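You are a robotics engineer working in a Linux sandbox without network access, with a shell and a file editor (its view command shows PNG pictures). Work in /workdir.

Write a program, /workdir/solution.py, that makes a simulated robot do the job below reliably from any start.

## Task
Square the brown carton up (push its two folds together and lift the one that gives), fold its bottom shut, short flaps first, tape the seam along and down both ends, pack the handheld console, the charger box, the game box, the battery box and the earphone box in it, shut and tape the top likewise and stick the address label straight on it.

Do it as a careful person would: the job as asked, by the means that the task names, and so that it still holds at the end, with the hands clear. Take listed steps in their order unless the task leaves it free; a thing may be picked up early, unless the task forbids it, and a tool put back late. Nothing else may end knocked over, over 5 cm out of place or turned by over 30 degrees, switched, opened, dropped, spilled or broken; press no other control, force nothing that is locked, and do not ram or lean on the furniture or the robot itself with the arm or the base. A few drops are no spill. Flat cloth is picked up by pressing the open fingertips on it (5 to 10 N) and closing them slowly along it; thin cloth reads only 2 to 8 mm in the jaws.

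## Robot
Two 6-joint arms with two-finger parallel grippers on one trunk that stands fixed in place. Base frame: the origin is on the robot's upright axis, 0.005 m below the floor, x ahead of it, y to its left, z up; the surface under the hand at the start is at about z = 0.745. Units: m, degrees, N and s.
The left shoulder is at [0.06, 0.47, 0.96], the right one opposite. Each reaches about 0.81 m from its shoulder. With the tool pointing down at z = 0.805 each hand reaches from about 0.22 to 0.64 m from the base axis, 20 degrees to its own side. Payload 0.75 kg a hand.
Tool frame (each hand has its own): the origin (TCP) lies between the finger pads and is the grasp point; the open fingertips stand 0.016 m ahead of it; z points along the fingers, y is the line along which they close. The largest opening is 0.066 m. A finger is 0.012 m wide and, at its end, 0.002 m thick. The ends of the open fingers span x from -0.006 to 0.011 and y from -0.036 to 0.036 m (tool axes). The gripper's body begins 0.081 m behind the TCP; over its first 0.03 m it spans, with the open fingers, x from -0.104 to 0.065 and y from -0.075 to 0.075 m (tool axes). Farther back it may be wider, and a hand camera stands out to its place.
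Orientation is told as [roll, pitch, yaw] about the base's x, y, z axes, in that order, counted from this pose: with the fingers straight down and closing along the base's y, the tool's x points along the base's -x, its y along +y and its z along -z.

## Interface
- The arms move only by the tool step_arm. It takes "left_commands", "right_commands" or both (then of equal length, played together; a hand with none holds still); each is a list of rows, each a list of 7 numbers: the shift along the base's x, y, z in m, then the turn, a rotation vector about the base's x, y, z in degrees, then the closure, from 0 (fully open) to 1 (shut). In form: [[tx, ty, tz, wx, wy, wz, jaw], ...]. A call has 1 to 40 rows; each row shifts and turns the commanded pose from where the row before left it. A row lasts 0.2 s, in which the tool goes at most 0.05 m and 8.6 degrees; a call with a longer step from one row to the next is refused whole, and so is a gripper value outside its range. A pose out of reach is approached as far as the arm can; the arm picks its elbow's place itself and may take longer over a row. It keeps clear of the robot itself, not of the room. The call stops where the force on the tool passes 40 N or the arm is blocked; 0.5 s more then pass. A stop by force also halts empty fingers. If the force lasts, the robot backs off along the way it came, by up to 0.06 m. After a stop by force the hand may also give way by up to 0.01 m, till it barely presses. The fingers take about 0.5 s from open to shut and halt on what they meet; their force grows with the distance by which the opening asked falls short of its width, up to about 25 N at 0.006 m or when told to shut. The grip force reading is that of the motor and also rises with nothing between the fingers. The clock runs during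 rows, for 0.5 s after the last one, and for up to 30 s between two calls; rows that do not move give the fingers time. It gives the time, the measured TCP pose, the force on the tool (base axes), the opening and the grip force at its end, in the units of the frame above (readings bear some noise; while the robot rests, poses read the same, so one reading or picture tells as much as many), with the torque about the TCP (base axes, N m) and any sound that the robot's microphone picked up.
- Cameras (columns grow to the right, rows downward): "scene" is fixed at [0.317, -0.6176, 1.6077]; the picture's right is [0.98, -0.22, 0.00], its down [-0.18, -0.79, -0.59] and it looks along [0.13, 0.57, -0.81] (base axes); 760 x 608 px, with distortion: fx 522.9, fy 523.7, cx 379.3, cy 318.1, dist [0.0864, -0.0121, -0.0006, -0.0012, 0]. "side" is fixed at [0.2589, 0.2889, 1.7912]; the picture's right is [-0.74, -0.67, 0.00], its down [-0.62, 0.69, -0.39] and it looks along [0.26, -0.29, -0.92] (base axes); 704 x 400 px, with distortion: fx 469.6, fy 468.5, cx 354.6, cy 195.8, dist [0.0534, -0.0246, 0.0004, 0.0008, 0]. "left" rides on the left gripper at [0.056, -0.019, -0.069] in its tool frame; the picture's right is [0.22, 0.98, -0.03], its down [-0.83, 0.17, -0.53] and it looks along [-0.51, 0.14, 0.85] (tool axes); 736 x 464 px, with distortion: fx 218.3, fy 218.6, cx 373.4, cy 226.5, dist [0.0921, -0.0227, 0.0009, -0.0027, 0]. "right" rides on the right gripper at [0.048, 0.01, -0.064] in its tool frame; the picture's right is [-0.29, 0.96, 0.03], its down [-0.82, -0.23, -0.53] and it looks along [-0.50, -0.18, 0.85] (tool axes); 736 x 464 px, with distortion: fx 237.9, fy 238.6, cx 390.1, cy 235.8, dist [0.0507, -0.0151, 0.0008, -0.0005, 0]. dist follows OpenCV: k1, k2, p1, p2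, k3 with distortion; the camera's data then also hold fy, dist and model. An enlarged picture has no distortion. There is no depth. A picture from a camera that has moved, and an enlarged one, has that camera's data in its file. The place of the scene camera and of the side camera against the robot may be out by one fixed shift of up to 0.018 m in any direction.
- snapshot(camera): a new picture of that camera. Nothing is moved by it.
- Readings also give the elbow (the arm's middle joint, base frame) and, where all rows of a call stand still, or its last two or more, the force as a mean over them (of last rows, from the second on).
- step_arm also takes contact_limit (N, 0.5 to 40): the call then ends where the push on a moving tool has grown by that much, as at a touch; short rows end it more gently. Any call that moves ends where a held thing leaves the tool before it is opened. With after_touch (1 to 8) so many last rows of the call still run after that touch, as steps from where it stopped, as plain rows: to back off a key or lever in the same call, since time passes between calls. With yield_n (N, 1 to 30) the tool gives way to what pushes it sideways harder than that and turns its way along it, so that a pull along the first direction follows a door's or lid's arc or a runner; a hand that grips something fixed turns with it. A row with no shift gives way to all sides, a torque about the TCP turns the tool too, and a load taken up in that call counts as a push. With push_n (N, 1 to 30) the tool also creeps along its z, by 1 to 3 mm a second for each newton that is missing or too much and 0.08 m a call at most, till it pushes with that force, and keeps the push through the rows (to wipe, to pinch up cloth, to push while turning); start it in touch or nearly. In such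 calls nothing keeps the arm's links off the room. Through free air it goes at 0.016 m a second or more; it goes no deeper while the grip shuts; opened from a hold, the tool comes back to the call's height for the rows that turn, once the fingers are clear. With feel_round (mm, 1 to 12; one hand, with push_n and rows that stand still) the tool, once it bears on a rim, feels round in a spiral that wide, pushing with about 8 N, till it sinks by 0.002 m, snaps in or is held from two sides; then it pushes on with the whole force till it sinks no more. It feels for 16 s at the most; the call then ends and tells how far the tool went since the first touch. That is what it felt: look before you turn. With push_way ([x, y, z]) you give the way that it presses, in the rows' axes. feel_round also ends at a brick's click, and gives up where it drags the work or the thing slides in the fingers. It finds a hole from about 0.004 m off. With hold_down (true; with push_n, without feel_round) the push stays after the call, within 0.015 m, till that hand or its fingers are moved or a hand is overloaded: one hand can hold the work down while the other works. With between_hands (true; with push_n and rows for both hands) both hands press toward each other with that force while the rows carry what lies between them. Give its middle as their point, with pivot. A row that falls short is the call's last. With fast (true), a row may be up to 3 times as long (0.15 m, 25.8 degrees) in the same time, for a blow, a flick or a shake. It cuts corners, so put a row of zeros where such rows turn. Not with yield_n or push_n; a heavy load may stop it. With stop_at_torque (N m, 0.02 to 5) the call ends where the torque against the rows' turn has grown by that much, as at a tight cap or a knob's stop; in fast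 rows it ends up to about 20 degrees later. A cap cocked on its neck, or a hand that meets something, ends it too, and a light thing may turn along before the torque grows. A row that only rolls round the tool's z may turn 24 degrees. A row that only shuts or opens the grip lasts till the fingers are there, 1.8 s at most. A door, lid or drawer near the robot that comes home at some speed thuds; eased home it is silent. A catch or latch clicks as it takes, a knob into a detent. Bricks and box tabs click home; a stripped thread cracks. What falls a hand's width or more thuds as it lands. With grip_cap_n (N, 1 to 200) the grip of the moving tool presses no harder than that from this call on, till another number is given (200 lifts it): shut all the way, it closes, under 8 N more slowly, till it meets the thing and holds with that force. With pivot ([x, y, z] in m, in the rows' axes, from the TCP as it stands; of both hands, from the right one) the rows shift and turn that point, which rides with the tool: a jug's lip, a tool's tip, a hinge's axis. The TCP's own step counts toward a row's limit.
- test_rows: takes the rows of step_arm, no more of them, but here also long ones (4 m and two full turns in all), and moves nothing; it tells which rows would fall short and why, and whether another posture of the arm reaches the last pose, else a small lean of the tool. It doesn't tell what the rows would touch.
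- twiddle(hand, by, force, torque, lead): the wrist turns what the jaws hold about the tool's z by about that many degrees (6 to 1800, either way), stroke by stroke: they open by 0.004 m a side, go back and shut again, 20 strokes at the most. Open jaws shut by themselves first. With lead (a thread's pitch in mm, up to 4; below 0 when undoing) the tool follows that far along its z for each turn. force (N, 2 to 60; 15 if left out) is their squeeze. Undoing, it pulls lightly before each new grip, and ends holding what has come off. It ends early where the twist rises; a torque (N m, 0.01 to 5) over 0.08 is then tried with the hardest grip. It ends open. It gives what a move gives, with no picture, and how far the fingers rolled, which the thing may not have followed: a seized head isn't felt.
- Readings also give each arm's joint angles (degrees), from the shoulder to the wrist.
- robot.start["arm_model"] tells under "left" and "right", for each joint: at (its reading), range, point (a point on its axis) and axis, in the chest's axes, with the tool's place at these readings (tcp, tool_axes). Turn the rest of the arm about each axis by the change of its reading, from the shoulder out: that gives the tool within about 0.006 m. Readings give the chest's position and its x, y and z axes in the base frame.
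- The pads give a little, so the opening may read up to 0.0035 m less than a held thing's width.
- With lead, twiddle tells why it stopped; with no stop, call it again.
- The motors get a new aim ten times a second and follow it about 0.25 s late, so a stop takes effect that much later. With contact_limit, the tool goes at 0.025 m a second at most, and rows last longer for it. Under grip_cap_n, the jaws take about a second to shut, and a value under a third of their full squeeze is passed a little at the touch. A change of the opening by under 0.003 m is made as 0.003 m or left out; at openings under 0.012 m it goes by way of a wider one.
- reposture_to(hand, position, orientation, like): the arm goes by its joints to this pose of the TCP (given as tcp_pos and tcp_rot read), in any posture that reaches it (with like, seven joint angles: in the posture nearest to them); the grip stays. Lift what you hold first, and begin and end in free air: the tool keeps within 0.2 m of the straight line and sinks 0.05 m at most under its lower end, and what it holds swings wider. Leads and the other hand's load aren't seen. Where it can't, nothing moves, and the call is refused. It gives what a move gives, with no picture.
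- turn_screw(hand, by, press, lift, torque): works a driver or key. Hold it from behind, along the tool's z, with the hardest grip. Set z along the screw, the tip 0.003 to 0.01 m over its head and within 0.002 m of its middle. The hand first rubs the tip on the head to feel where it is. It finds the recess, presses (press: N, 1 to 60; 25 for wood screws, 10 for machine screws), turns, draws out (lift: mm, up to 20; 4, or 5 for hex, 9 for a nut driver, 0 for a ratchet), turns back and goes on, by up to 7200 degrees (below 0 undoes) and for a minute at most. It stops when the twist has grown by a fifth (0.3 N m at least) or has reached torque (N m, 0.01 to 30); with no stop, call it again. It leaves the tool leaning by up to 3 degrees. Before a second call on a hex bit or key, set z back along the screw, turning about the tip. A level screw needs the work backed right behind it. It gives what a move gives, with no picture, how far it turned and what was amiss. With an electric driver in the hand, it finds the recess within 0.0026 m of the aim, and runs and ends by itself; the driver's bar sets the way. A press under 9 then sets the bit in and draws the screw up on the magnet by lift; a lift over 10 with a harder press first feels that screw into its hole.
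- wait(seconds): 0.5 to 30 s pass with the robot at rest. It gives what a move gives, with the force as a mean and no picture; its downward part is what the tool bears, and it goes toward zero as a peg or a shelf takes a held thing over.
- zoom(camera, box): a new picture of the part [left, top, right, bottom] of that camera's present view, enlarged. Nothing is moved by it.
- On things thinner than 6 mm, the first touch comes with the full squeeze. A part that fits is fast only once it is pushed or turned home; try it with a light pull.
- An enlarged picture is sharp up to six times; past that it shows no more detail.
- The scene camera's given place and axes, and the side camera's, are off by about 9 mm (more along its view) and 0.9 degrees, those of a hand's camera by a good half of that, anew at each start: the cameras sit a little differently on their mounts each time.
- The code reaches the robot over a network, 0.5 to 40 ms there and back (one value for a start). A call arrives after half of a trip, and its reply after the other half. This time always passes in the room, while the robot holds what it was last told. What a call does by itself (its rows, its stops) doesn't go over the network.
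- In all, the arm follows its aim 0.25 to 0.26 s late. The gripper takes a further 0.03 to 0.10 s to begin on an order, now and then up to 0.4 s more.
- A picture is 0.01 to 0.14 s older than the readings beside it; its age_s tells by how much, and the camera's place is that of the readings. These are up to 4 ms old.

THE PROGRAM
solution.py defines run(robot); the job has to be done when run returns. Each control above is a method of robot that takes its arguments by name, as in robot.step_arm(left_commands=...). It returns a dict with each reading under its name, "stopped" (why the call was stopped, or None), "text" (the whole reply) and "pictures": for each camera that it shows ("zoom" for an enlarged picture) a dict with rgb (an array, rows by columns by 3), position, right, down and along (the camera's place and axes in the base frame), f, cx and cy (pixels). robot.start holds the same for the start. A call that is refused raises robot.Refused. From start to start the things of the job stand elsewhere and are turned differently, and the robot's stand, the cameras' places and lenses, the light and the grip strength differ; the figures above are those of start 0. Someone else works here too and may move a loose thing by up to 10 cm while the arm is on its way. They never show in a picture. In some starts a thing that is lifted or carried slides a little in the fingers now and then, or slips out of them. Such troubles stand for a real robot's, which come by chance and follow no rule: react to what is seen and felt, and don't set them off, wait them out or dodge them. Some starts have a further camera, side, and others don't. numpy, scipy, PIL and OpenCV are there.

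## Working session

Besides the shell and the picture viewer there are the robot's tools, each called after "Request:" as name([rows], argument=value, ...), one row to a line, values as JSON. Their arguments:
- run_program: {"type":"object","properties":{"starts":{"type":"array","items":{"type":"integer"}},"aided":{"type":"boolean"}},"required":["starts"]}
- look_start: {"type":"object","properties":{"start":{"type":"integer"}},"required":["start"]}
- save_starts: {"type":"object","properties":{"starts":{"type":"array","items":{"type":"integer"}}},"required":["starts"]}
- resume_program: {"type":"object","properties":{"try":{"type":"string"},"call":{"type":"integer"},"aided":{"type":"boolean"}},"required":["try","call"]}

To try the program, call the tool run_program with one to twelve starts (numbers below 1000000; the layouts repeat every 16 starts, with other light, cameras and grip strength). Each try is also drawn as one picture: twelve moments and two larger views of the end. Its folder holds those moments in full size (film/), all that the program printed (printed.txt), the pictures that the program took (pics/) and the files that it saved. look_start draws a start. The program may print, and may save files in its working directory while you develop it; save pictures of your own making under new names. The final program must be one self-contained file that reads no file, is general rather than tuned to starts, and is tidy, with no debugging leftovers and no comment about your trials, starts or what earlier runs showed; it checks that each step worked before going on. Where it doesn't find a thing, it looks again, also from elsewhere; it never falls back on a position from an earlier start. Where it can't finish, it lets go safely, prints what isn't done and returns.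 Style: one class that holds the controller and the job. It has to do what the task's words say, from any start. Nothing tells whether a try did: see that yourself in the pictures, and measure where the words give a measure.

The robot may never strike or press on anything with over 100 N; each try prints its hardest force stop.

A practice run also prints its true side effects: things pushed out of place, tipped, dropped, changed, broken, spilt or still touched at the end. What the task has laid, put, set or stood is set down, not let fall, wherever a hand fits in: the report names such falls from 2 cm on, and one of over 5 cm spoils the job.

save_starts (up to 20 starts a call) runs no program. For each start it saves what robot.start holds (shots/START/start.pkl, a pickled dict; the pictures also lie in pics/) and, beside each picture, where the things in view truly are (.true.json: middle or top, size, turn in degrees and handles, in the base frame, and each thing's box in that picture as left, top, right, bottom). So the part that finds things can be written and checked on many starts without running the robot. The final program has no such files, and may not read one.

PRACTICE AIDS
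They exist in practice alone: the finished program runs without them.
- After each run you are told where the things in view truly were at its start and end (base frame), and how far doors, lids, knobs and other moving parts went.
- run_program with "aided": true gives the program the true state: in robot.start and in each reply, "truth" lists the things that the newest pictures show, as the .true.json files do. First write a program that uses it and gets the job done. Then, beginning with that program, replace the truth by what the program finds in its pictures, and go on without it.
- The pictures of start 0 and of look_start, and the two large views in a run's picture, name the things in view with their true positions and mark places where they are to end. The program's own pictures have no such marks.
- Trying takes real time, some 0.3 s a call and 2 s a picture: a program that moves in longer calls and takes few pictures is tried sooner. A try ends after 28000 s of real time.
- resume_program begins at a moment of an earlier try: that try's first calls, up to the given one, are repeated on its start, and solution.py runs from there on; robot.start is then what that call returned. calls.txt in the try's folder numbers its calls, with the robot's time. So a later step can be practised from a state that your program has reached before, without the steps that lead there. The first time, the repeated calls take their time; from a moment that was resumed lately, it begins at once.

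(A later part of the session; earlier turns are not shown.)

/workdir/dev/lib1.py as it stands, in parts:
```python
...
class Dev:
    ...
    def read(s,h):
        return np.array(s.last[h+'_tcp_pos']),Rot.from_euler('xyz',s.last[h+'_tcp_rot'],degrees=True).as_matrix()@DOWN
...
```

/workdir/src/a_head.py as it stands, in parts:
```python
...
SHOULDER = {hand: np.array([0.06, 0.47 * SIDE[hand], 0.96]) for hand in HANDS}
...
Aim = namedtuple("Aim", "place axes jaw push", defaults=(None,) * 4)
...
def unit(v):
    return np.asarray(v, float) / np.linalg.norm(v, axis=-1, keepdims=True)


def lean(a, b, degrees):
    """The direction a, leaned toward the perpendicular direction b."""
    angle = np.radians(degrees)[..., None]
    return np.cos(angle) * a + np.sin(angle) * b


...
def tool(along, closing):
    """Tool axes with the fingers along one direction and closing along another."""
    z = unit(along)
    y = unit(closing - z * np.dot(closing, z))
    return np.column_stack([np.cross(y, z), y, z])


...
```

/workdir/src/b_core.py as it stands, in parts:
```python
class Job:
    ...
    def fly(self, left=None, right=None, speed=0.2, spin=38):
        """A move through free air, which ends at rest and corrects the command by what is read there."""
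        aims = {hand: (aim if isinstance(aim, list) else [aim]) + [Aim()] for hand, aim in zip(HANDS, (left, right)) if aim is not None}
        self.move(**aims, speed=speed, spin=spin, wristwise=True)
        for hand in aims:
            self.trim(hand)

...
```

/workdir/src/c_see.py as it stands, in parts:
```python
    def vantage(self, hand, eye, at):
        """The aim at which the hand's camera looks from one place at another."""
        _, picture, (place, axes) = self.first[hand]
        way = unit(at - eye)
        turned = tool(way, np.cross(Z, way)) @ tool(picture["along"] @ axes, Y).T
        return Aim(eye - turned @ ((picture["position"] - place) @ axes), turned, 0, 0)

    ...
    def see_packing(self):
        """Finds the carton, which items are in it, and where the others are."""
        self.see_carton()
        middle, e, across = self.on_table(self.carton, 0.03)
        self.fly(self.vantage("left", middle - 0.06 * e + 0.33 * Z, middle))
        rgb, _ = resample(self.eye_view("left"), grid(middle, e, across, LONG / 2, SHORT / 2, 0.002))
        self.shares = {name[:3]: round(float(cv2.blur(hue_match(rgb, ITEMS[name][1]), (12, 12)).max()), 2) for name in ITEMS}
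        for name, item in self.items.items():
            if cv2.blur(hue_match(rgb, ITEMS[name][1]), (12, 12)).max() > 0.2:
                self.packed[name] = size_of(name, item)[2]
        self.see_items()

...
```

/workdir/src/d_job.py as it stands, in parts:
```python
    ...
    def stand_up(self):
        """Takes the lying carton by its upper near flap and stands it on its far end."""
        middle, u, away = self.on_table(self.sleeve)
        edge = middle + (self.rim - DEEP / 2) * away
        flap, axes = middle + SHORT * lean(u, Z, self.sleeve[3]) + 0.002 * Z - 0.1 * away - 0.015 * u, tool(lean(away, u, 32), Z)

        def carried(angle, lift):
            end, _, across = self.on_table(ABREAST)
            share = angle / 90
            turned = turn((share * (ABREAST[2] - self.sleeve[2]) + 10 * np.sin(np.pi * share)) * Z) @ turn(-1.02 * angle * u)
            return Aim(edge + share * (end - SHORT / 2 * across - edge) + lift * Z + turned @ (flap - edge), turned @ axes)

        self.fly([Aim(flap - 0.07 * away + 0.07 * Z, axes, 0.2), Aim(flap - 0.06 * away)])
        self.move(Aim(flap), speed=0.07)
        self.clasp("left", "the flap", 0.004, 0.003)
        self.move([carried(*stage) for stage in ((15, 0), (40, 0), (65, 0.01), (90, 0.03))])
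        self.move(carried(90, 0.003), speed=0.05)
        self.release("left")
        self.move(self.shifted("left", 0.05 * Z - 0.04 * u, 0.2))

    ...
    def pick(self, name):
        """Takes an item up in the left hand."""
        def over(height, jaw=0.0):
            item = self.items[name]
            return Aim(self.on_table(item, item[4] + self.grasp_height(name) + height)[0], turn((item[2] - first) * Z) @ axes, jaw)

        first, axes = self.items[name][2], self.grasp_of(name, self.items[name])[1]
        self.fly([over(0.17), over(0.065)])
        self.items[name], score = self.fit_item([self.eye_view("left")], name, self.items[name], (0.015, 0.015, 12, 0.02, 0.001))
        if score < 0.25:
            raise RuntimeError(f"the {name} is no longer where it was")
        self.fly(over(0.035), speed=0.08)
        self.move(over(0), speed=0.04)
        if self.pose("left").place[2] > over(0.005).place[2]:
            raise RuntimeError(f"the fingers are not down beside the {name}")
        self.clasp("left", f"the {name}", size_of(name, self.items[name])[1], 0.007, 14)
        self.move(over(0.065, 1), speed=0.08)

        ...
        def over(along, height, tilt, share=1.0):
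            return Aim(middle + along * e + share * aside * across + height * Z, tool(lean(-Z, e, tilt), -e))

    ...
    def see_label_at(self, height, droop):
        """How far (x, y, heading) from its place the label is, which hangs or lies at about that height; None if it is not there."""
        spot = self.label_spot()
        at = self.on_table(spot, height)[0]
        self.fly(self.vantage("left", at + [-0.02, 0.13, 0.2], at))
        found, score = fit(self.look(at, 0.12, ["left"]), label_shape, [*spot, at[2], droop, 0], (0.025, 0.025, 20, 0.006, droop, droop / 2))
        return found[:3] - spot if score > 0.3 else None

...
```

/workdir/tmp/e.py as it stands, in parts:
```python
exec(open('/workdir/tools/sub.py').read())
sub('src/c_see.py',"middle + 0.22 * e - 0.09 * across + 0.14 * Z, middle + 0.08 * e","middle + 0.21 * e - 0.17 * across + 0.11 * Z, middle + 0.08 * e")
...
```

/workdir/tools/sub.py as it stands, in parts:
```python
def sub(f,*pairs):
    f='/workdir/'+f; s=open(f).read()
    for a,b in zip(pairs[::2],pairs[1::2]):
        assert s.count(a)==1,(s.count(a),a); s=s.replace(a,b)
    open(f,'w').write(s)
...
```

```bash
cd /workdir && cat dev/harness.py; cat tools/build.sh tools/res.sh tools/brief.sh tools/sub.py
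```

```text
# ======================= development harness (not part of the final program)
import sys, pickle, time, builtins, traceback, os
np.set_printoptions(precision=3, suppress=True, linewidth=220)
_LOG = open('log.txt', 'w')
def print(*a, **k): builtins.print(*a, **k, file=_LOG, flush=True)
def r(v, k=1, n=0): return np.round(np.asarray(v, float) * k, n).astype(int if n == 0 else float).tolist()
SHORTN = lambda n: n[13:].replace(' bottom flap', 'B').replace(' top flap', 'T').replace(' wall', 'W')

class Dev(Job):
    verbose = False
    def __init__(s, robot, resume=None):
        if resume:
            s.__dict__.update(pickle.load(open('/workdir/runs/%s.pkl' % resume, 'rb'))); s.robot = robot; s.now = robot.start; s.T = {}; s.__dict__.setdefault('gun_shift', np.zeros(3))
        else:
            s.n = 0; s.T = {}; s.ever = {}; s.stage = 'start'; s.nl = 0; s.note(robot.start); Job.__init__(s, robot)
    def save(s, tag):
        pickle.dump({k: v for k, v in s.__dict__.items() if k not in ('robot', 'now', 'verbose', 'chunk')}, open(tag + '.pkl', 'wb'))
        print('== %s call %d t %.0f cpu %.0f' % (tag, s.n, s.now['time'], time.process_time()))
    def note(s, reply):
        for t in reply.get('truth') or []: s.T[t['name']] = s.ever[t['name']] = t
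    def call(s, control, **kw):
        if control in ('step_arm',): s.T = {}
        k = len(s.sounds); reply = Job.call(s, control, **kw); s.n += 1; s.note(reply)
        extra = [l for l in reply['text'].split('\n') if not l.startswith(('time', 'left_', 'right_', 'chest', 'left joints', 'right joints', 'stops so', 'heard'))]
        if extra and control in ('step_arm', 'wait') and not DRY: print('  !!', s.n, reply.get('stopped'), extra)
        if set(s.sounds[k:]) - {'rip'}: print('  heard', s.n, s.sounds[k:])
        if s.verbose and control == 'step_arm': s.show([h for h in HANDS if h + '_commands' in kw])
        return reply
    chunk = 0
    def play(s, paths, *a, **k):
        if not s.chunk or DRY: return Job.play(s, paths, *a, **k)
        for i in range(0, max(map(len, paths.values())), s.chunk):
            Job.play(s, {h: p[i:i + s.chunk] or p[-1:] for h, p in paths.items()}, *a, **k)
    def show(s, hands=HANDS):
        o = []
        for h in hands:
            a, g = s.pose(h), forward(h, s.goal[h])
            o += [h[0], r(a.place, 1e3), 'err', r(a.place - g.place, 1e3), 'F', r(s.force(h)), 'w%.1f/%d' % (1e3 * s.width(h), s.now[h + '_finger_force']), 'q3', r(s.goal[h][2])]
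        print('  ', s.n, *o, s.state())
    def state(s):
        o = ' '.join(sorted('%s=%d' % (SHORTN(n), t['now']) for n, t in s.T.items() if 'now' in t and abs(t['now']) > .9))
        c = s.T.get('brown carton')
        return o + (' C%s %d/%d' % (r(c['centre'], 1e3), c['yaw'], c['tilt']) if c else '')
    def adjust(s, shots):
        c = Job.adjust(s, shots); print('adjust', *c.values())
        pickle.dump([(c, dict(p, rgb=cv2.imencode('.png', p['rgb'])[1]), g) for c, p, g in shots], open('shots.pkl', 'wb')); return c
    def look(s, at, half, *a, **k):
        if DRY: return []
        s.looking = True; views = Job.look(s, at, half, *a, **k); s.looking = False; s.keep(views, at=at, half=half); return views
    looking = False
    def eye_view(s, hand):
        if DRY: return s.view(*s.first['scene'])
        v = Job.eye_view(s, hand)
        if not s.looking: s.keep([v])
        return v
    def keep(s, views, **k):
        s.nl += 1
        if DRY: return
        state = {n: getattr(s, n) for n in ('table', 'sleeve', 'carton', 'rim', 'gun', 'held', 'label', 'subject') if hasattr(s, n)}
        pickle.dump(dict(k, views=[tuple(v._replace(rgb=cv2.imencode('.png', v.rgb)[1])) for v in views], truth=dict(s.T), ever=dict(s.ever), q={h: s.joints(h) for h in HANDS},
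                         width={h: s.width(h) for h in HANDS}, stage=s.stage, state=state), open('look_%03d_%s.pkl' % (s.nl, s.stage), 'wb'))
    def peek(s, at=None, half=.2, cameras=('scene',)):
        for c in cameras: s.shoot(c, *(() if c in HANDS else (s.on_table(s.carton, s.rim)[0] if at is None else at, half)))
    # ---- truth
    def true_sleeve(s):
        c = s.T.get('brown carton'); w = [180 - t['now'] if 'back' in n else t['now'] for n, t in s.T.items() if n.endswith(' wall')]
        if not w: return None
        if c: return np.array([*c['centre'][:2], c['yaw'], w[0]])
        for n, k in (('left', -.11), ('right', .11), ('back', 0)):
            t = s.T.get('brown carton %s wall' % n)
            if t:
                yaw = wrap(heading(t['axis']), 180) - 90; u = level(yaw)[0]
                return np.array([*(t['centre'] - u * (k + (.15 if n == 'back' else .075) * np.cos(np.radians(w[0]))))[:2], yaw, w[0]])
    def true_carton(s):
        part = 'bottom' if s.rim > .14 else 'top'; F = {n: s.T.get('brown carton %s %s flap' % (n, part)) for n in ('left', 'right', 'back', 'front')}
        out = s.carton.copy(); g = s.on_table(out)[0]; ys = {0: [], 90: []}; cs = []
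        for n, t in F.items():
            if t: k = 90 * (n in ('left', 'right')); ys[k].append(out[2] + wrap(heading(t['axis']) - k - out[2], 180))
        if not (ys[0] or ys[90]): return None
        out[2] = np.mean(ys[0] or ys[90]); out[3] = np.mean(ys[90] or ys[0]) - out[2]; e, l = level(out[2])[0], level(out[2] + out[3])[1]
        for n, t in F.items():
            if t:
                short = n in ('left', 'right'); w = e if short else l; sg = np.sign((t['pivot'] - g) @ w)
                cs.append(t['pivot'] - sg * w * (LONG if short else SHORT) / 2); out[(4 + (sg > 0)) if short else (6 + (sg < 0))] = t['now']
        out[:2] = np.mean(cs, 0)[:2]; return out

_fit = fit; SCORES = []
def fit(views, shape, guess, spread):
    if DRY: return np.array(guess, float), 1
    o = _fit(views, shape, guess, spread); SCORES.append(round(float(o[1]), 2)); return o
_tc = tape_contrast; CONTRAST = []
def tape_contrast(*a):
    CONTRAST.append(_tc(*a)); return CONTRAST[-1]
def scores():
    o = SCORES[:]; SCORES.clear(); return o

class Aided(Dev):
    """truth is used for the log only (and for dry runs)"""
    def survey(s):
        if not DRY: Job.survey(s)
    def spot(s, n, dy=0):
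        t = s.T.get(n) or DRY and s.ever.get(n); return np.array([*t['centre'][:2], t['yaw'] + dy, t['centre'][2]]) if t else None
    def tell(s, what, got, true, k):
        print('  %s %s' % (what, r(got, k)), '' if true is None else 'err %s' % r(got - true, k), scores(), '#%d' % s.nl)
    def find(s, what, *a, **k):
        s.subject = what; return Job.find(s, what, *a, **k)
    def find_things(s):
        if DRY:
            s.label = s.spot('address label', 90); a, b = level(s.label[2]); s.gun = s.label + np.r_[.059 * a + .118 * b, 0]
            if s.true_sleeve() is not None: s.sleeve = s.true_sleeve()
        Job.find_things(s)
        if DRY: s.boards = [s.label + np.r_[.065 * a + .058 * b, 0] - [0, 0, 90, 0]] + [s.spot(n) for n in s.ever if n == 'black job board']
        t = s.ever.get('address label'); print('  boards', r(s.boards, K4), 'table', r(s.table, 1e3, 1), t and r(t['centre'][2] - .083, 1e3, 1))
    def roomiest(s):
        o = Job.roomiest(s); print('  room', r(o, K4[:3])); return o
    def withdraw(s):
        print('  MISHAP', s.n, sys.exc_info()[1]); s.show(); s.peek(at=(s.pose('left').place + s.pose('right').place) / 2, half=.3, cameras=s.fixed); Job.withdraw(s)
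    def see_label_at(s, *a):
        s.subject = 'hanging'; o = Job.see_label_at(s, *a); t = s.spot('address label', 90)
        print('  hanging', None if o is None else r(o, K4[:3], 1), None if t is None else r(t[:3] - s.label_spot(), K4[:3]), scores(), '#%d' % s.nl); return o
    def clasp(s, hand, what, width, *a):
        if DRY: s.expect = width
        Job.clasp(s, hand, what, width, *a); print('  clasp', what, r([width, s.width(hand)], 1e3, 1))
    def release(s, hand):
        Job.release(s, hand); s.expect = 0
    def see_rest(s):
        if DRY:
            next(s.looks(s.on_table(ABREAST, .09)[0], .2, BOTH_EYES)); s.upright = not s.upright; s.rim = LOW if s.taped[TALL] else TALL; s.carton = np.r_[ABREAST, np.zeros(5)]; return
        s.subject = 'rest'; Job.see_rest(s); s.tell(*(('stands', s.carton, s.true_carton(), K8) if s.upright else ('lies', s.sleeve, s.true_sleeve(), K8[:4])))
    def see_tape(s):
        CONTRAST.clear(); Job.see_tape(s); print('  tape', s.taped[s.rim], *[''.join('%x' % min(15, int(c * 10)) for c in cs) for cs in CONTRAST], '#%d' % s.nl)
        if DRY: s.taped[s.rim] = True
    def stow(s, name):
        Job.stow(s, name)
        if DRY: s.packed[name] = ITEMS[name][0][2]
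    def see_packing(s):
        old = dict(s.packed)
        if DRY: s.keepitems, s.items = s.items, {}
        Job.see_packing(s); m, e, l = s.on_table(s.carton)
        print('  inside', *['%s%s' % kv for kv in s.shares.items()], *['%s%s/%d' % (n[:3], r(np.array([e, l, Z]) @ (s.ever[n]['centre'] - m), 1e3), s.ever[n]['tilt']) for n in s.packed if n not in old])
    def see_sleeve(s, *a, **k):
        Job.see_sleeve(s, *a, **k); s.tell('sleeve t%.1f' % (1e3 * s.table), s.sleeve, s.true_sleeve(), K8[:4])
    def see_carton(s, *a, **k):
        Job.see_carton(s, *a, **k); s.tell('carton', s.carton, None if DRY else s.true_carton(), K8)
    def see_gun(s, *a, **k):
        Job.see_gun(s, *a, **k); s.tell('gun', s.gun, s.spot('red tape gun'), K4)
    def see_label(s, *a, **k):
        Job.see_label(s, *a, **k); s.tell('label', s.label, s.spot('address label', 90), K4)
    def item_error(s, n, it):
        t = s.spot(n); return None if t is None else r([*(it[:2] - t[:2]), wrap(it[2] - t[2], 90 if 'ear' in n else 180), s.table + it[4] + size_of(n, it)[2] / 2 - t[3]], K4)
    def see_items(s):
        s.subject = 'items'
        if DRY:
            old = s.__dict__.get('keepitems', {}); T = lambda n, t: np.array([*t['centre'][:2], t['yaw'], t['size'][0] / ITEMS[n][0][0], .008])
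            for t in SWEEPS[0]: s.fly(s.vantage('left', np.array([.2 + .3 * t[0], .21 + .5 * t[1], 1.13]), np.r_[t, .76]))
            s.items = {n: old.get(n, T(n, s.ever[n])) for n in ITEMS if n not in s.packed}; return
        Job.see_items(s); print('  items', *['%s%s' % (n[:3], s.item_error(n, it)) for n, it in s.items.items()], scores(), '#%d' % s.nl)
    def fit_item(s, views, name, spot, spread):
        o = Job.fit_item(s, views, name, spot, spread)
        if spread[2] < 90: print('  item', name, r(o[0], [1e3, 1e3, 1, 100, 1e3]), s.item_error(name, o[0]), scores())
        return o
    def drag(s, name, spot):
        print('  drag', name, s.items[name][:3], spot); Job.drag(s, name, spot); s.items[name][:3] = spot
    def true_held(s):
        g = s.T.get('red tape gun')
        if not g or DRY: return None
        p, R = s.pose('right')[:2]; G = (g['centre'] - p) @ R; H = (g['handles'][0] - p) @ R; A = s.held[1]
        return G, Rotation.align_vectors([H - G], [A @ [-.094, -.0172, 0]])[0].as_matrix() @ A
    def see_gun_in_hand(s):
        s.subject = 'held'; old = s.held; Job.see_gun_in_hand(s); D = lambda t, u: t and (r((t[0] - u[0]) @ u[1], 1e3), r(turn_of(t[1] @ u[1].T) @ u[1], 1, 1))
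        print('  held', D(s.held, old), 'true-seen', D(s.true_held(), s.held), scores())
    def state(s):
        o = Dev.state(s)
        if 'label' in s.stage: t = s.T.get('address label'); return t and '%s %s %s %s' % (t['centre'], t['yaw'], t['tilt'], t['foot_top_z'])
        if s.load['right'] > 3 and s.true_held():
            G, A = s.true_held(); p, R = s.pose('right')[:2]; c = s.true_carton(); m, e, l = s.on_table(s.carton if c is None else c, s.rim)
            o = 'roller %s slip %s box %s' % (r(np.array([e, l, Z]) @ (p + R @ (G + A @ ROLLER) - m), 1e3), r(turn_of(A @ s.held[1].T) @ s.held[1]), None if c is None else r(c * [1e3, 1e3, 1, 1, 1, 1, 1, 1]))
        return o

def drive(s, stages, first=None, last=None, verbose=()):
    names = [n for n, _ in stages]
    try:
        for n, f in stages[names.index(first) if first else 0: names.index(last) + 1 if last else None]:
            s.stage = n; s.verbose = n in verbose and not DRY; s.save(n); f()
        s.save('end')
    except Exception: print('\n'.join(l[:200] for l in traceback.format_exc().split('\n')[3:] if l[:3] != '   ')); s.show()

def chain(s):
    return list(zip('survey table open square stand short1 slide1 long1 tape1 flip splay items pack short2 slide3 long2 tape2 label tidy'.split(), [f for _, f in s.steps()]))
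K4 = np.array([1e3, 1e3, 1, 1e3]); K8 = np.array([1e3, 1e3, 1, 1, 1, 1, 1, 1])
DRY = bool(os.environ.get('DRY')); QUICK = False
#!/bin/bash
# build.sh 'python lines for run(robot)'  -> solution.py with harness
cd /workdir; cat src/a_head.py src/a2_sight.py src/b_core.py src/c_see.py src/d_job.py dev/harness.py > solution.py; echo "def run(robot):" >> solution.py; echo "$1" | sed 's/^/    /' >> solution.py
#!/bin/bash
# res.sh RUN STAGE [LAST] : build for resuming; prints call number
cd /workdir; L=None; [ -n "$3" ] && L="'$3'"; tools/build.sh "s=Aided(robot,'$1/$2'); s.chunk=${CHUNK:-0}; ${PRE:-pass}; drive(s,chain(s),'$2',$L,[n for n,_ in chain(s)])"; grep "== $2 " runs/$1/log.txt
#!/bin/bash
# brief.sh N [tail lines] : mishaps, stage list and the log's end for the N newest runs
cd /workdir; for R in $(ls -d runs/* | sort | tail -$1); do echo "#### $R $(grep '^==' $R/log.txt | awk '{printf "%s:%s ",$2,$4}')"; grep -E "MISHAP|!!|heard|NOTE" $R/log.txt | sed 's/  */ /g' | cut -c1-${3:-170} | head -${4:-12}; echo ...; grep -Ev '^   [0-9]+ [lr] |File|MISHAP|!!|heard|^$' $R/log.txt | tail -${2:-3} | sed 's/  */ /g; s/, /,/g' | cut -c1-${3:-170}; done
def sub(f,*pairs):
    f='/workdir/'+f; s=open(f).read()
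    for a,b in zip(pairs[::2],pairs[1::2]):
        assert s.count(a)==1,(s.count(a),a); s=s.replace(a,b)
    open(f,'w').write(s)
def method(f,text):
    """replace (or append) whole methods/functions given in text"""
    import re
    f='/workdir/'+f; s=open(f).read(); ind=re.search(r'^( *)def ',text,re.M).group(1)
    for part in re.split(r'^(?=%sdef )'%ind,text,flags=re.M):
        if not part.strip(): continue
        name=re.match(r' *def (\w+)',part).group(1); part=part.rstrip('\n')+'\n'
        m=list(re.finditer(r'^%sdef %s\(.*\n(?:(?:\n)*%s .*\n)*'%(ind,name,ind),s,re.M))
        s=s[:m[-1].start()]+part+s[m[-1].end():] if m else s.rstrip('\n')+('\n\n' if ind else '\n\n\n')+part
    open(f,'w').write(s)
```

```bash
cd /workdir && cat tools/dry2.py; cat tmp/v2.py; cat tools/looks.py
```

```text
"""kinematic dry run of solution.py (new structure): dry2.py start ; prints per stage the tightest figures"""
import sys,os,glob,runpy,pickle,json,numpy as np
os.environ['DRY']='1'; os.chdir('/workdir/tmp'); G={'__name__':'sol'}; exec(compile(open('/workdir/solution.py').read(),'/workdir/solution.py','exec'),G); globals().update({k:v for k,v in G.items() if k not in('print','__name__')})
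st=pickle.load(open(f'/workdir/shots/{sys.argv[1]}/start.pkl','rb'))
T={t['name']:t for f in glob.glob(f'/workdir/shots/{sys.argv[1]}/pics/*.true.json') for t in json.load(open(f))['things']}
box=lambda x,y,z:[[a,b,-c] for a in np.linspace(*x,3) for b in np.linspace(*y,5) for c in z]
BODY=np.array(box((-.02,.02),(-.076,.076),(.095,.115))+box((.045,.065),(-.02,.02),(.09,.11))+box((-.113,-.06),(-.025,.025),(.11,.155))+box((-.03,.03),(-.03,.03),(.15,.2,.25)))
S={}; J=[]
class R:
    class Refused(Exception): pass
    t=0; start=dict(st,truth=list(T.values()))
    def out(s):
        o=dict(st,truth=list(T.values()),time=s.t,pictures=dict(st['pictures'],zoom=st['pictures']['scene']))
        for h in HANDS:
            if J:
                j=J[0]; a=forward(h,j.goal[h]-j.offset[h]); o[h+'_tcp_pos']=a.place-TIP*a.axes[:,2]; o[h+'_tcp_rot']=Rotation.from_matrix(a.axes@DOWN).as_euler('xyz',degrees=True); o[h+'_width']=getattr(j,'expect',0) or .066*(1-j.jaw[h])
        return o
    def step_arm(s,**k): s.t+=.2*max(len(v) for v in k.values() if isinstance(v,list))+.5; return s.out()
    def __getattr__(s,n): return lambda **k:s.out()
play=Job.play
def fingers(w): return np.array([[x*(.005+.32*t),s*(w/2+y),-t] for t in np.linspace(0,.08,9) for x in(-1,1) for s in(-1,1) for y in(.09*t,.002+.4*t)])
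def gap(P,Q):
    o,a,b=Q[:,0],Q[:,1]-Q[:,0],Q[:,3]-Q[:,0]; D=P[:,None]-o; c=lambda v:np.clip((D*v).sum(-1)/np.maximum((v*v).sum(-1),1e-9),0,1)[...,None]*v
    d=np.linalg.norm(D-c(a)-c(b),axis=-1); return d.min()
def things(j):
    o={}
    if j.table is None: return o
    o['C']=(sleeve_shape(np.r_[j.sleeve,j.table][None],j.rim) if not j.upright else carton_shape(j.carton[None],j.table,j.rim))[1][0]
    o['F']=rigid_shape(feeder_body(),j.label[None])[1][0][1:]
    if not j.load['right']: o['G']=rigid_shape(gun_body(),j.gun[None])[1][0]
    I=[item_shape(it[None],n,j.table)[1][0] for n,it in j.items.items() if n not in j.packed]
    if I and j.stage!='pack': o['I']=np.vstack(I)
    return o
def spy(j,paths,*a,**k):
    J[:]=[j]; d=S.setdefault(j.stage,{})
    def low(k,v):
        if k not in d or v<d[k][0]: d[k]=(round(float(v)),j.n+1)
    O=things(j); flying=any(f.name=='fly' for f in traceback.extract_stack()); near={}
    for h,p in paths.items():
        qs=[j.goal[h]]+[s[0] for s in p]
        for i in range(len(p)):
            for f in (.33,.67,1):
                A=forward(h,qs[i]+f*(qs[i+1]-qs[i]))
                for part,pts in [('body',BODY)]+[('fing',fingers(.066*(1-p[i][1])))]*flying:
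                    for n,Q in O.items(): k_=h[0]+part+n; near[k_]=min(near.get(k_,(1e9,)),(round(1e3*gap(A.place+pts@A.axes.T,Q)),round(100*(i+f)/len(p))))
    near={n:v for n,v in near.items() if v[0]<int(os.environ.get('GAP',12))}
    if near: d.setdefault('near',[]).append('%d%s:'%(j.n+1,'f'*flying)+','.join('%s%d@%d%%'%(n,*v) for n,v in near.items()))
    for i in range(max(map(len,paths.values()))):
        P={}
        for h in HANDS:
            q=paths[h][min(i,len(paths[h])-1)][0] if h in paths else j.goal[h]; A=forward(h,q); P[h]=A.place+BODY@A.axes.T
            low(h[0]+'q3',q[2]); low(h[0]+'q5',q[4]); low(h[0]+'lim',min((q-LOWEST)[[0,1,3,5]].min(),(HIGHEST-q).min())); low(h[0]+'z',1e3*(P[h][:,2]-np.where(P[h][:,0]<.205,.833,j.table or .74)).min())
        low('gap',1e3*np.linalg.norm(P['left'][:,None]-P['right'],axis=2).min())
    if str(j.n+1) in sys.argv[2:]:
        for h,p in paths.items():
            for s in p[::max(1,len(p)//8)]+p[-1:]: print(j.n+1,h,s[0].round().astype(int),forward(h,s[0]).place.round(3),forward(h,s[0]).wrist.round(3))
    try: play(j,paths,*a,**k)
    except RuntimeError as e:
        print('!!',j.stage,j.n+1,e)
        for h,p in paths.items():
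            if h in str(e): print(np.round([j.goal[h]]+[s[0] for s in p][::max(1,len(p)//8)]+[p[-1][0]]).astype(int).tolist())
            j.goal[h],j.jaw[h],j.push[h]=p[-1]
        j.call('wait')
Job.play=spy; Dev.save=lambda s,t:None
rb=R(); run(rb)
for k,d in S.items(): print(k,*d.pop('near',[]),' '.join('%s=%d@%d'%(n,*v) for n,v in d.items() if v[0]<{'q3':52,'q5':22,'lim':10,'z':50,'ap':70}[n[1:]]))
print('t',round(rb.t)); os.system('grep -A12 -E "Traceback|File" /workdir/tmp/log.txt')
exec(open('/workdir/tools/looks.py').read())
ims=[]
for f in sys.argv[3:]:
    f,k=f.split(':'); d=look(glob.glob('/workdir/runs/'+f.replace('/','/look_')+'*')[0]); ims+=[d['views'][int(i)].rgb[...,::-1] for i in k]
ims=[cv2.resize(i,None,fx=min(1,470/len(i)),fy=min(1,470/len(i))) for i in ims]
mont(ims,'/workdir/tmp/v.png',int(sys.argv[1]),float(sys.argv[2]))
"""offline access to look_*.pkl"""
import pickle,glob,sys,time,os
from functools import partial
exec(open('/workdir/src/a_head.py').read()); exec(open('/workdir/src/a2_sight.py').read())
sys.path.insert(0,'/workdir/tools'); from mont import mont
np.set_printoptions(precision=3,suppress=True,linewidth=220); cv2.setNumThreads(1)
def r(v,k=1,n=0): return np.round(np.asarray(v,float)*k,n).astype(int if n==0 else float).tolist()
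_h=open('/workdir/dev/harness.py').read(); exec('class Tr:\n'+_h[_h.index('    def true_sleeve'):_h.index('_fit = fit')]+'    def on_table(s,p): return [np.array([p[0],p[1],s.table])]')
def look(f):
    d=pickle.load(open(f,'rb')); d['views']=[View(*v[:-1],cv2.imdecode(v[-1],1)) for v in d['views']]; t=d['tr']=Tr(); t.__dict__.update(d['state']); t.T=d['truth']
    d['views']=[without_fingers(v,forward(v.camera,d['q'][v.camera]),d.get('width',{}).get(v.camera,.066)) if v.camera in HANDS else v for v in d['views']]
    E=d['ever']; d['table']=t.table=d.get('table0') or (E['label feeder']['foot_top_z'][0]-.008 if 'label feeder' in E else E['address label']['centre'][2]-.083); d['name']=f.split('runs/')[1][:-4].replace('look_','').replace('_start','s'); return d
def drawn(views,lines,plates,half=.2,size=380):
    at=lines.mean((0,1)); out=[]
    for v in views:
        v=facing_view(v,at,half); k=size/len(v.rgb); im=cv2.resize(v.rgb[...,::-1],(size,size),interpolation=cv2.INTER_CUBIC)
        P=np.vstack([np.linspace(a,b,2+int(np.linalg.norm(b-a)/half*25)) for a,b in lines]); P=P[unhidden(v,plates,P)]
        for p in project(v,P): cv2.circle(im,tuple(int(((c+.5)*k-.5)*8) for c in p),5,(0,255,0),-1,cv2.LINE_AA,3)
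        out.append(im)
    return out
```

```bash
cd /workdir && cat > tmp/ed.py <<'EOF'
exec(open('/workdir/tools/sub.py').read())
sub('src/c_see.py','self.fly(self.vantage("left", middle - 0.06 * e + 0.33 * Z, middle))','self.fly(Aim(middle - 0.05 * e + 0.2 * Z, tool(lean(-Z, e, 14), -e), 0))')
sub('src/d_job.py','at + [-0.02, 0.13, 0.2]','at + [-0.05, 0.19, 0.17]',
'        self.fly([over(0.17), over(0.065)])\n','        high = over(0.14).place\n        self.fly([Aim(high + 0.04 * unit(SHOULDER["left"] + 0.3 * X - high), axes, 0), over(0.065)])\n')
EOF
python3 tmp/ed.py; tools/build.sh "s=Aided(robot); drive(s,chain(s),None,None,())"; for s in 3 5 10 12; do echo "--- $s"; python3 tools/dry2.py $s | cut -c1-260; done
```

```text
--- 3
table 
open lz=46@15 rq3=51@15 gap=65@7
square 20f:lfingC9@91% lz=5@20 gap=48@22
stand lq3=42@30 lz=-5@27
short1 38f:lfingC0@19%,rfingC0@21% 39:lbodyC0@65%,rbodyC0@65% 41:lbodyC0@19%,rbodyC0@19% gap=43@39
slide1 44:lbodyC0@36% 
long1 48:rbodyC9@85% 50:rbodyC9@4% gap=29@48
tape1 80f:lfingC0@2% 91f:lfingC9@7% lq3=51@80 rz=47@96 gap=41@79
flip lq5=19@112 lz=-5@109
splay 118:lbodyC0@93% 120:lbodyC0@4% gap=43@117
items 
pack 137:lbodyC0@100% 138:lbodyC0@8% 139:lbodyC1@2% 157:lbodyC0@93% 158:lbodyC2@8% 159:lbodyC4@3% 170:lbodyC11@100% 171:lbodyC0@67% 172:lbodyC1@8% 173:lbodyC0@4% 191:lbodyC1@87% 192:lbodyC4@8% 193:lbodyC2@3% 205:lbodyC8@100% 206:lbodyC8@8% lq3=43@204 llim=8@19
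short2 215f:lfingC0@20%,rfingC0@20% 216:lbodyC0@65%,rbodyC0@65% 218:lbodyC0@19%,rbodyC0@19% gap=43@216
slide3 221:lbodyC4@65% 
long2 224f:lfingC9@87% 225:lbodyC1@81% 227:lbodyC0@50% rq5=21@224 gap=29@225
tape2 232:rbodyF11@100% 233:rbodyF11@6% 248f:lfingC0@2% 259f:lfingC9@7% 262:rbodyF11@100% 263:rbodyF11@8% rq5=20@246 rz=5@263 gap=39@247
label lq3=44@276 rlim=4@280 rz=26@280 gap=31@278
tidy 
t 782
--- 5
table 
open 10f:lfingI1@75% lz=46@15
square 20f:lfingC9@91% lz=1@20 gap=48@22
stand lq3=43@30 lz=-9@27
short1 38f:lfingC0@19%,rfingC0@21% 39:lbodyC0@65%,rbodyC0@65% 41:lbodyC0@19%,rbodyC0@19% gap=43@39
slide1 44:lbodyC0@36% 
long1 48:rbodyC9@85% 50:rbodyC9@4% gap=29@48
tape1 71f:lfingC0@2% 82f:lfingC9@7% rq5=15@55 gap=41@70
flip lq5=19@103 lz=-9@100
splay 109:lbodyC0@93% 111:lbodyC0@4% gap=43@108
items 
pack 122:lbodyC0@100% 123:lbodyC0@8% 124:lbodyC1@2% 136:lbodyC0@93% 137:lbodyC2@8% 138:lbodyC4@3% 149:lbodyC11@100% 150:lbodyC0@67% 151:lbodyC1@8% 152:lbodyC0@4% 170:lbodyC1@87% 171:lbodyC4@8% 172:lbodyC2@3% 184:lbodyC8@100% 185:lbodyC8@8% lq3=44@186 llim=8@17
short2 194f:lfingC0@20%,rfingC0@20% 195:lbodyC0@65%,rbodyC0@65% 197:lbodyC0@19%,rbodyC0@19% gap=43@195
slide3 200:lbodyC4@65% 
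long2 203f:lfingC9@87% 204:lbodyC1@81% 206:lbodyC0@50% rq5=20@203 gap=29@204
tape2 227f:lfingC0@2% 238f:lfingC9@7% rq5=17@240 rz=38@234 gap=39@226
label lq3=45@257 rq5=20@261 rz=13@257 gap=41@258
tidy 
t 726
--- 10
table rq3=46@1
open lz=46@15
square 20f:lfingC9@91% lz=-7@20 gap=48@22
stand lq3=45@30 lz=-17@27
short1 38f:lfingC0@19%,rfingC0@21% 39:lbodyC0@65%,rbodyC0@65% 41:lbodyC0@19%,rbodyC0@19% gap=43@39
slide1 44:lbodyC0@36% 
long1 48:rbodyC9@85% 50:rbodyC9@4% gap=29@48
tape1 71f:lfingC0@2% 82f:lfingC9@7% rq5=15@86 gap=41@70
flip 97:rbodyG7@78% lq5=18@103 lz=-17@100
splay 109:lbodyC0@93% 111:lbodyC0@4% gap=43@108
items 
pack 122:lbodyC0@100% 123:lbodyC0@8% 124:lbodyC6@3% 135:lbodyC11@100% 136:lbodyC0@67% 137:lbodyC1@8% 138:lbodyC0@4% 156:lbodyC0@100% 157:lbodyC0@8% 158:lbodyC1@2% 170:lbodyC1@87% 171:lbodyC4@8% 172:lbodyC2@3% 184:lbodyC9@100% 185:lbodyC9@8% lq3=44@183 llim=7@1
short2 194f:lfingC0@20%,rfingC0@20% 195:lbodyC0@65%,rbodyC0@65% 197:lbodyC0@19%,rbodyC0@19% gap=43@195
slide3 200:lbodyC4@65% lq5=21@200
long2 203f:lfingC9@87% 204:lbodyC1@81% 206:lbodyC0@50% rq5=19@203 gap=29@204
tape2 227f:lfingC0@2% 238f:lfingC9@7% rq5=17@240 rz=30@234 gap=39@226
label lq3=47@257 rq5=18@261 rz=5@257 gap=41@258
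tidy 
t 731
--- 12
table rq3=27@1
open lz=46@15 rq3=51@15
square 20f:lfingC9@91% lz=0@20 gap=48@22
stand lq3=43@30 lz=-10@27
short1 38f:lfingC0@19%,rfingC0@21% 39:lbodyC0@65%,rbodyC0@65% 41:lbodyC0@19%,rbodyC0@19% gap=43@39
slide1 44:lbodyC0@36% 
long1 48:rbodyC9@85% 50:rbodyC9@4% gap=29@48
tape1 80f:lfingC0@2% 91f:lfingC9@7% rq5=21@64 rz=44@64 gap=41@79
flip 106:rbodyG7@39% lq5=18@112 lz=-10@109
splay 118:lbodyC0@93% 120:lbodyC0@4% gap=43@117
items 
pack 131:lbodyC0@100% 132:lbodyC0@8% 133:lbodyC1@2% 145:lbodyC0@93% 146:lbodyC1@8% 147:lbodyC3@3% 158:lbodyC11@100% 159:lbodyC0@67% 160:lbodyC1@8% 161:lbodyC0@4% 173:lbodyC1@87% 174:lbodyC4@8% 175:lbodyC2@3% 187:lbodyC8@100% 188:lbodyC8@8% lq3=44@189 lq5=21@18
short2 197f:lfingC0@20%,rfingC0@20% 198:lbodyC0@65%,rbodyC0@65% 200:lbodyC0@19%,rbodyC0@19% gap=43@198
slide3 203:lbodyC4@65% 
long2 206f:lfingC9@87% 207:lbodyC1@81% 209:lbodyC0@50% rq5=20@206 gap=29@207
tape2 230f:lfingC0@2% 241f:lfingC9@7% rq5=19@225 rz=5@214 gap=39@229
label lq3=45@259 rq5=20@280 rz=12@260 gap=41@261
tidy 
t 729
```

```bash
cd /workdir && cat > tmp/ed.py <<'EOF'
exec(open('/workdir/tools/sub.py').read())
sub('src/d_job.py','Aim(flap - 0.07 * away + 0.07 * Z, axes, 0.2), Aim(flap - 0.06 * away)','Aim(flap - 0.06 * away + 0.07 * Z, axes, 0.2), Aim(flap - 0.046 * away)')
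EOF
python3 tmp/ed.py; tools/build.sh "s=Aided(robot); drive(s,chain(s),None,None,[n for n,_ in chain(s)][2:])"
```

```text
(no output)
```

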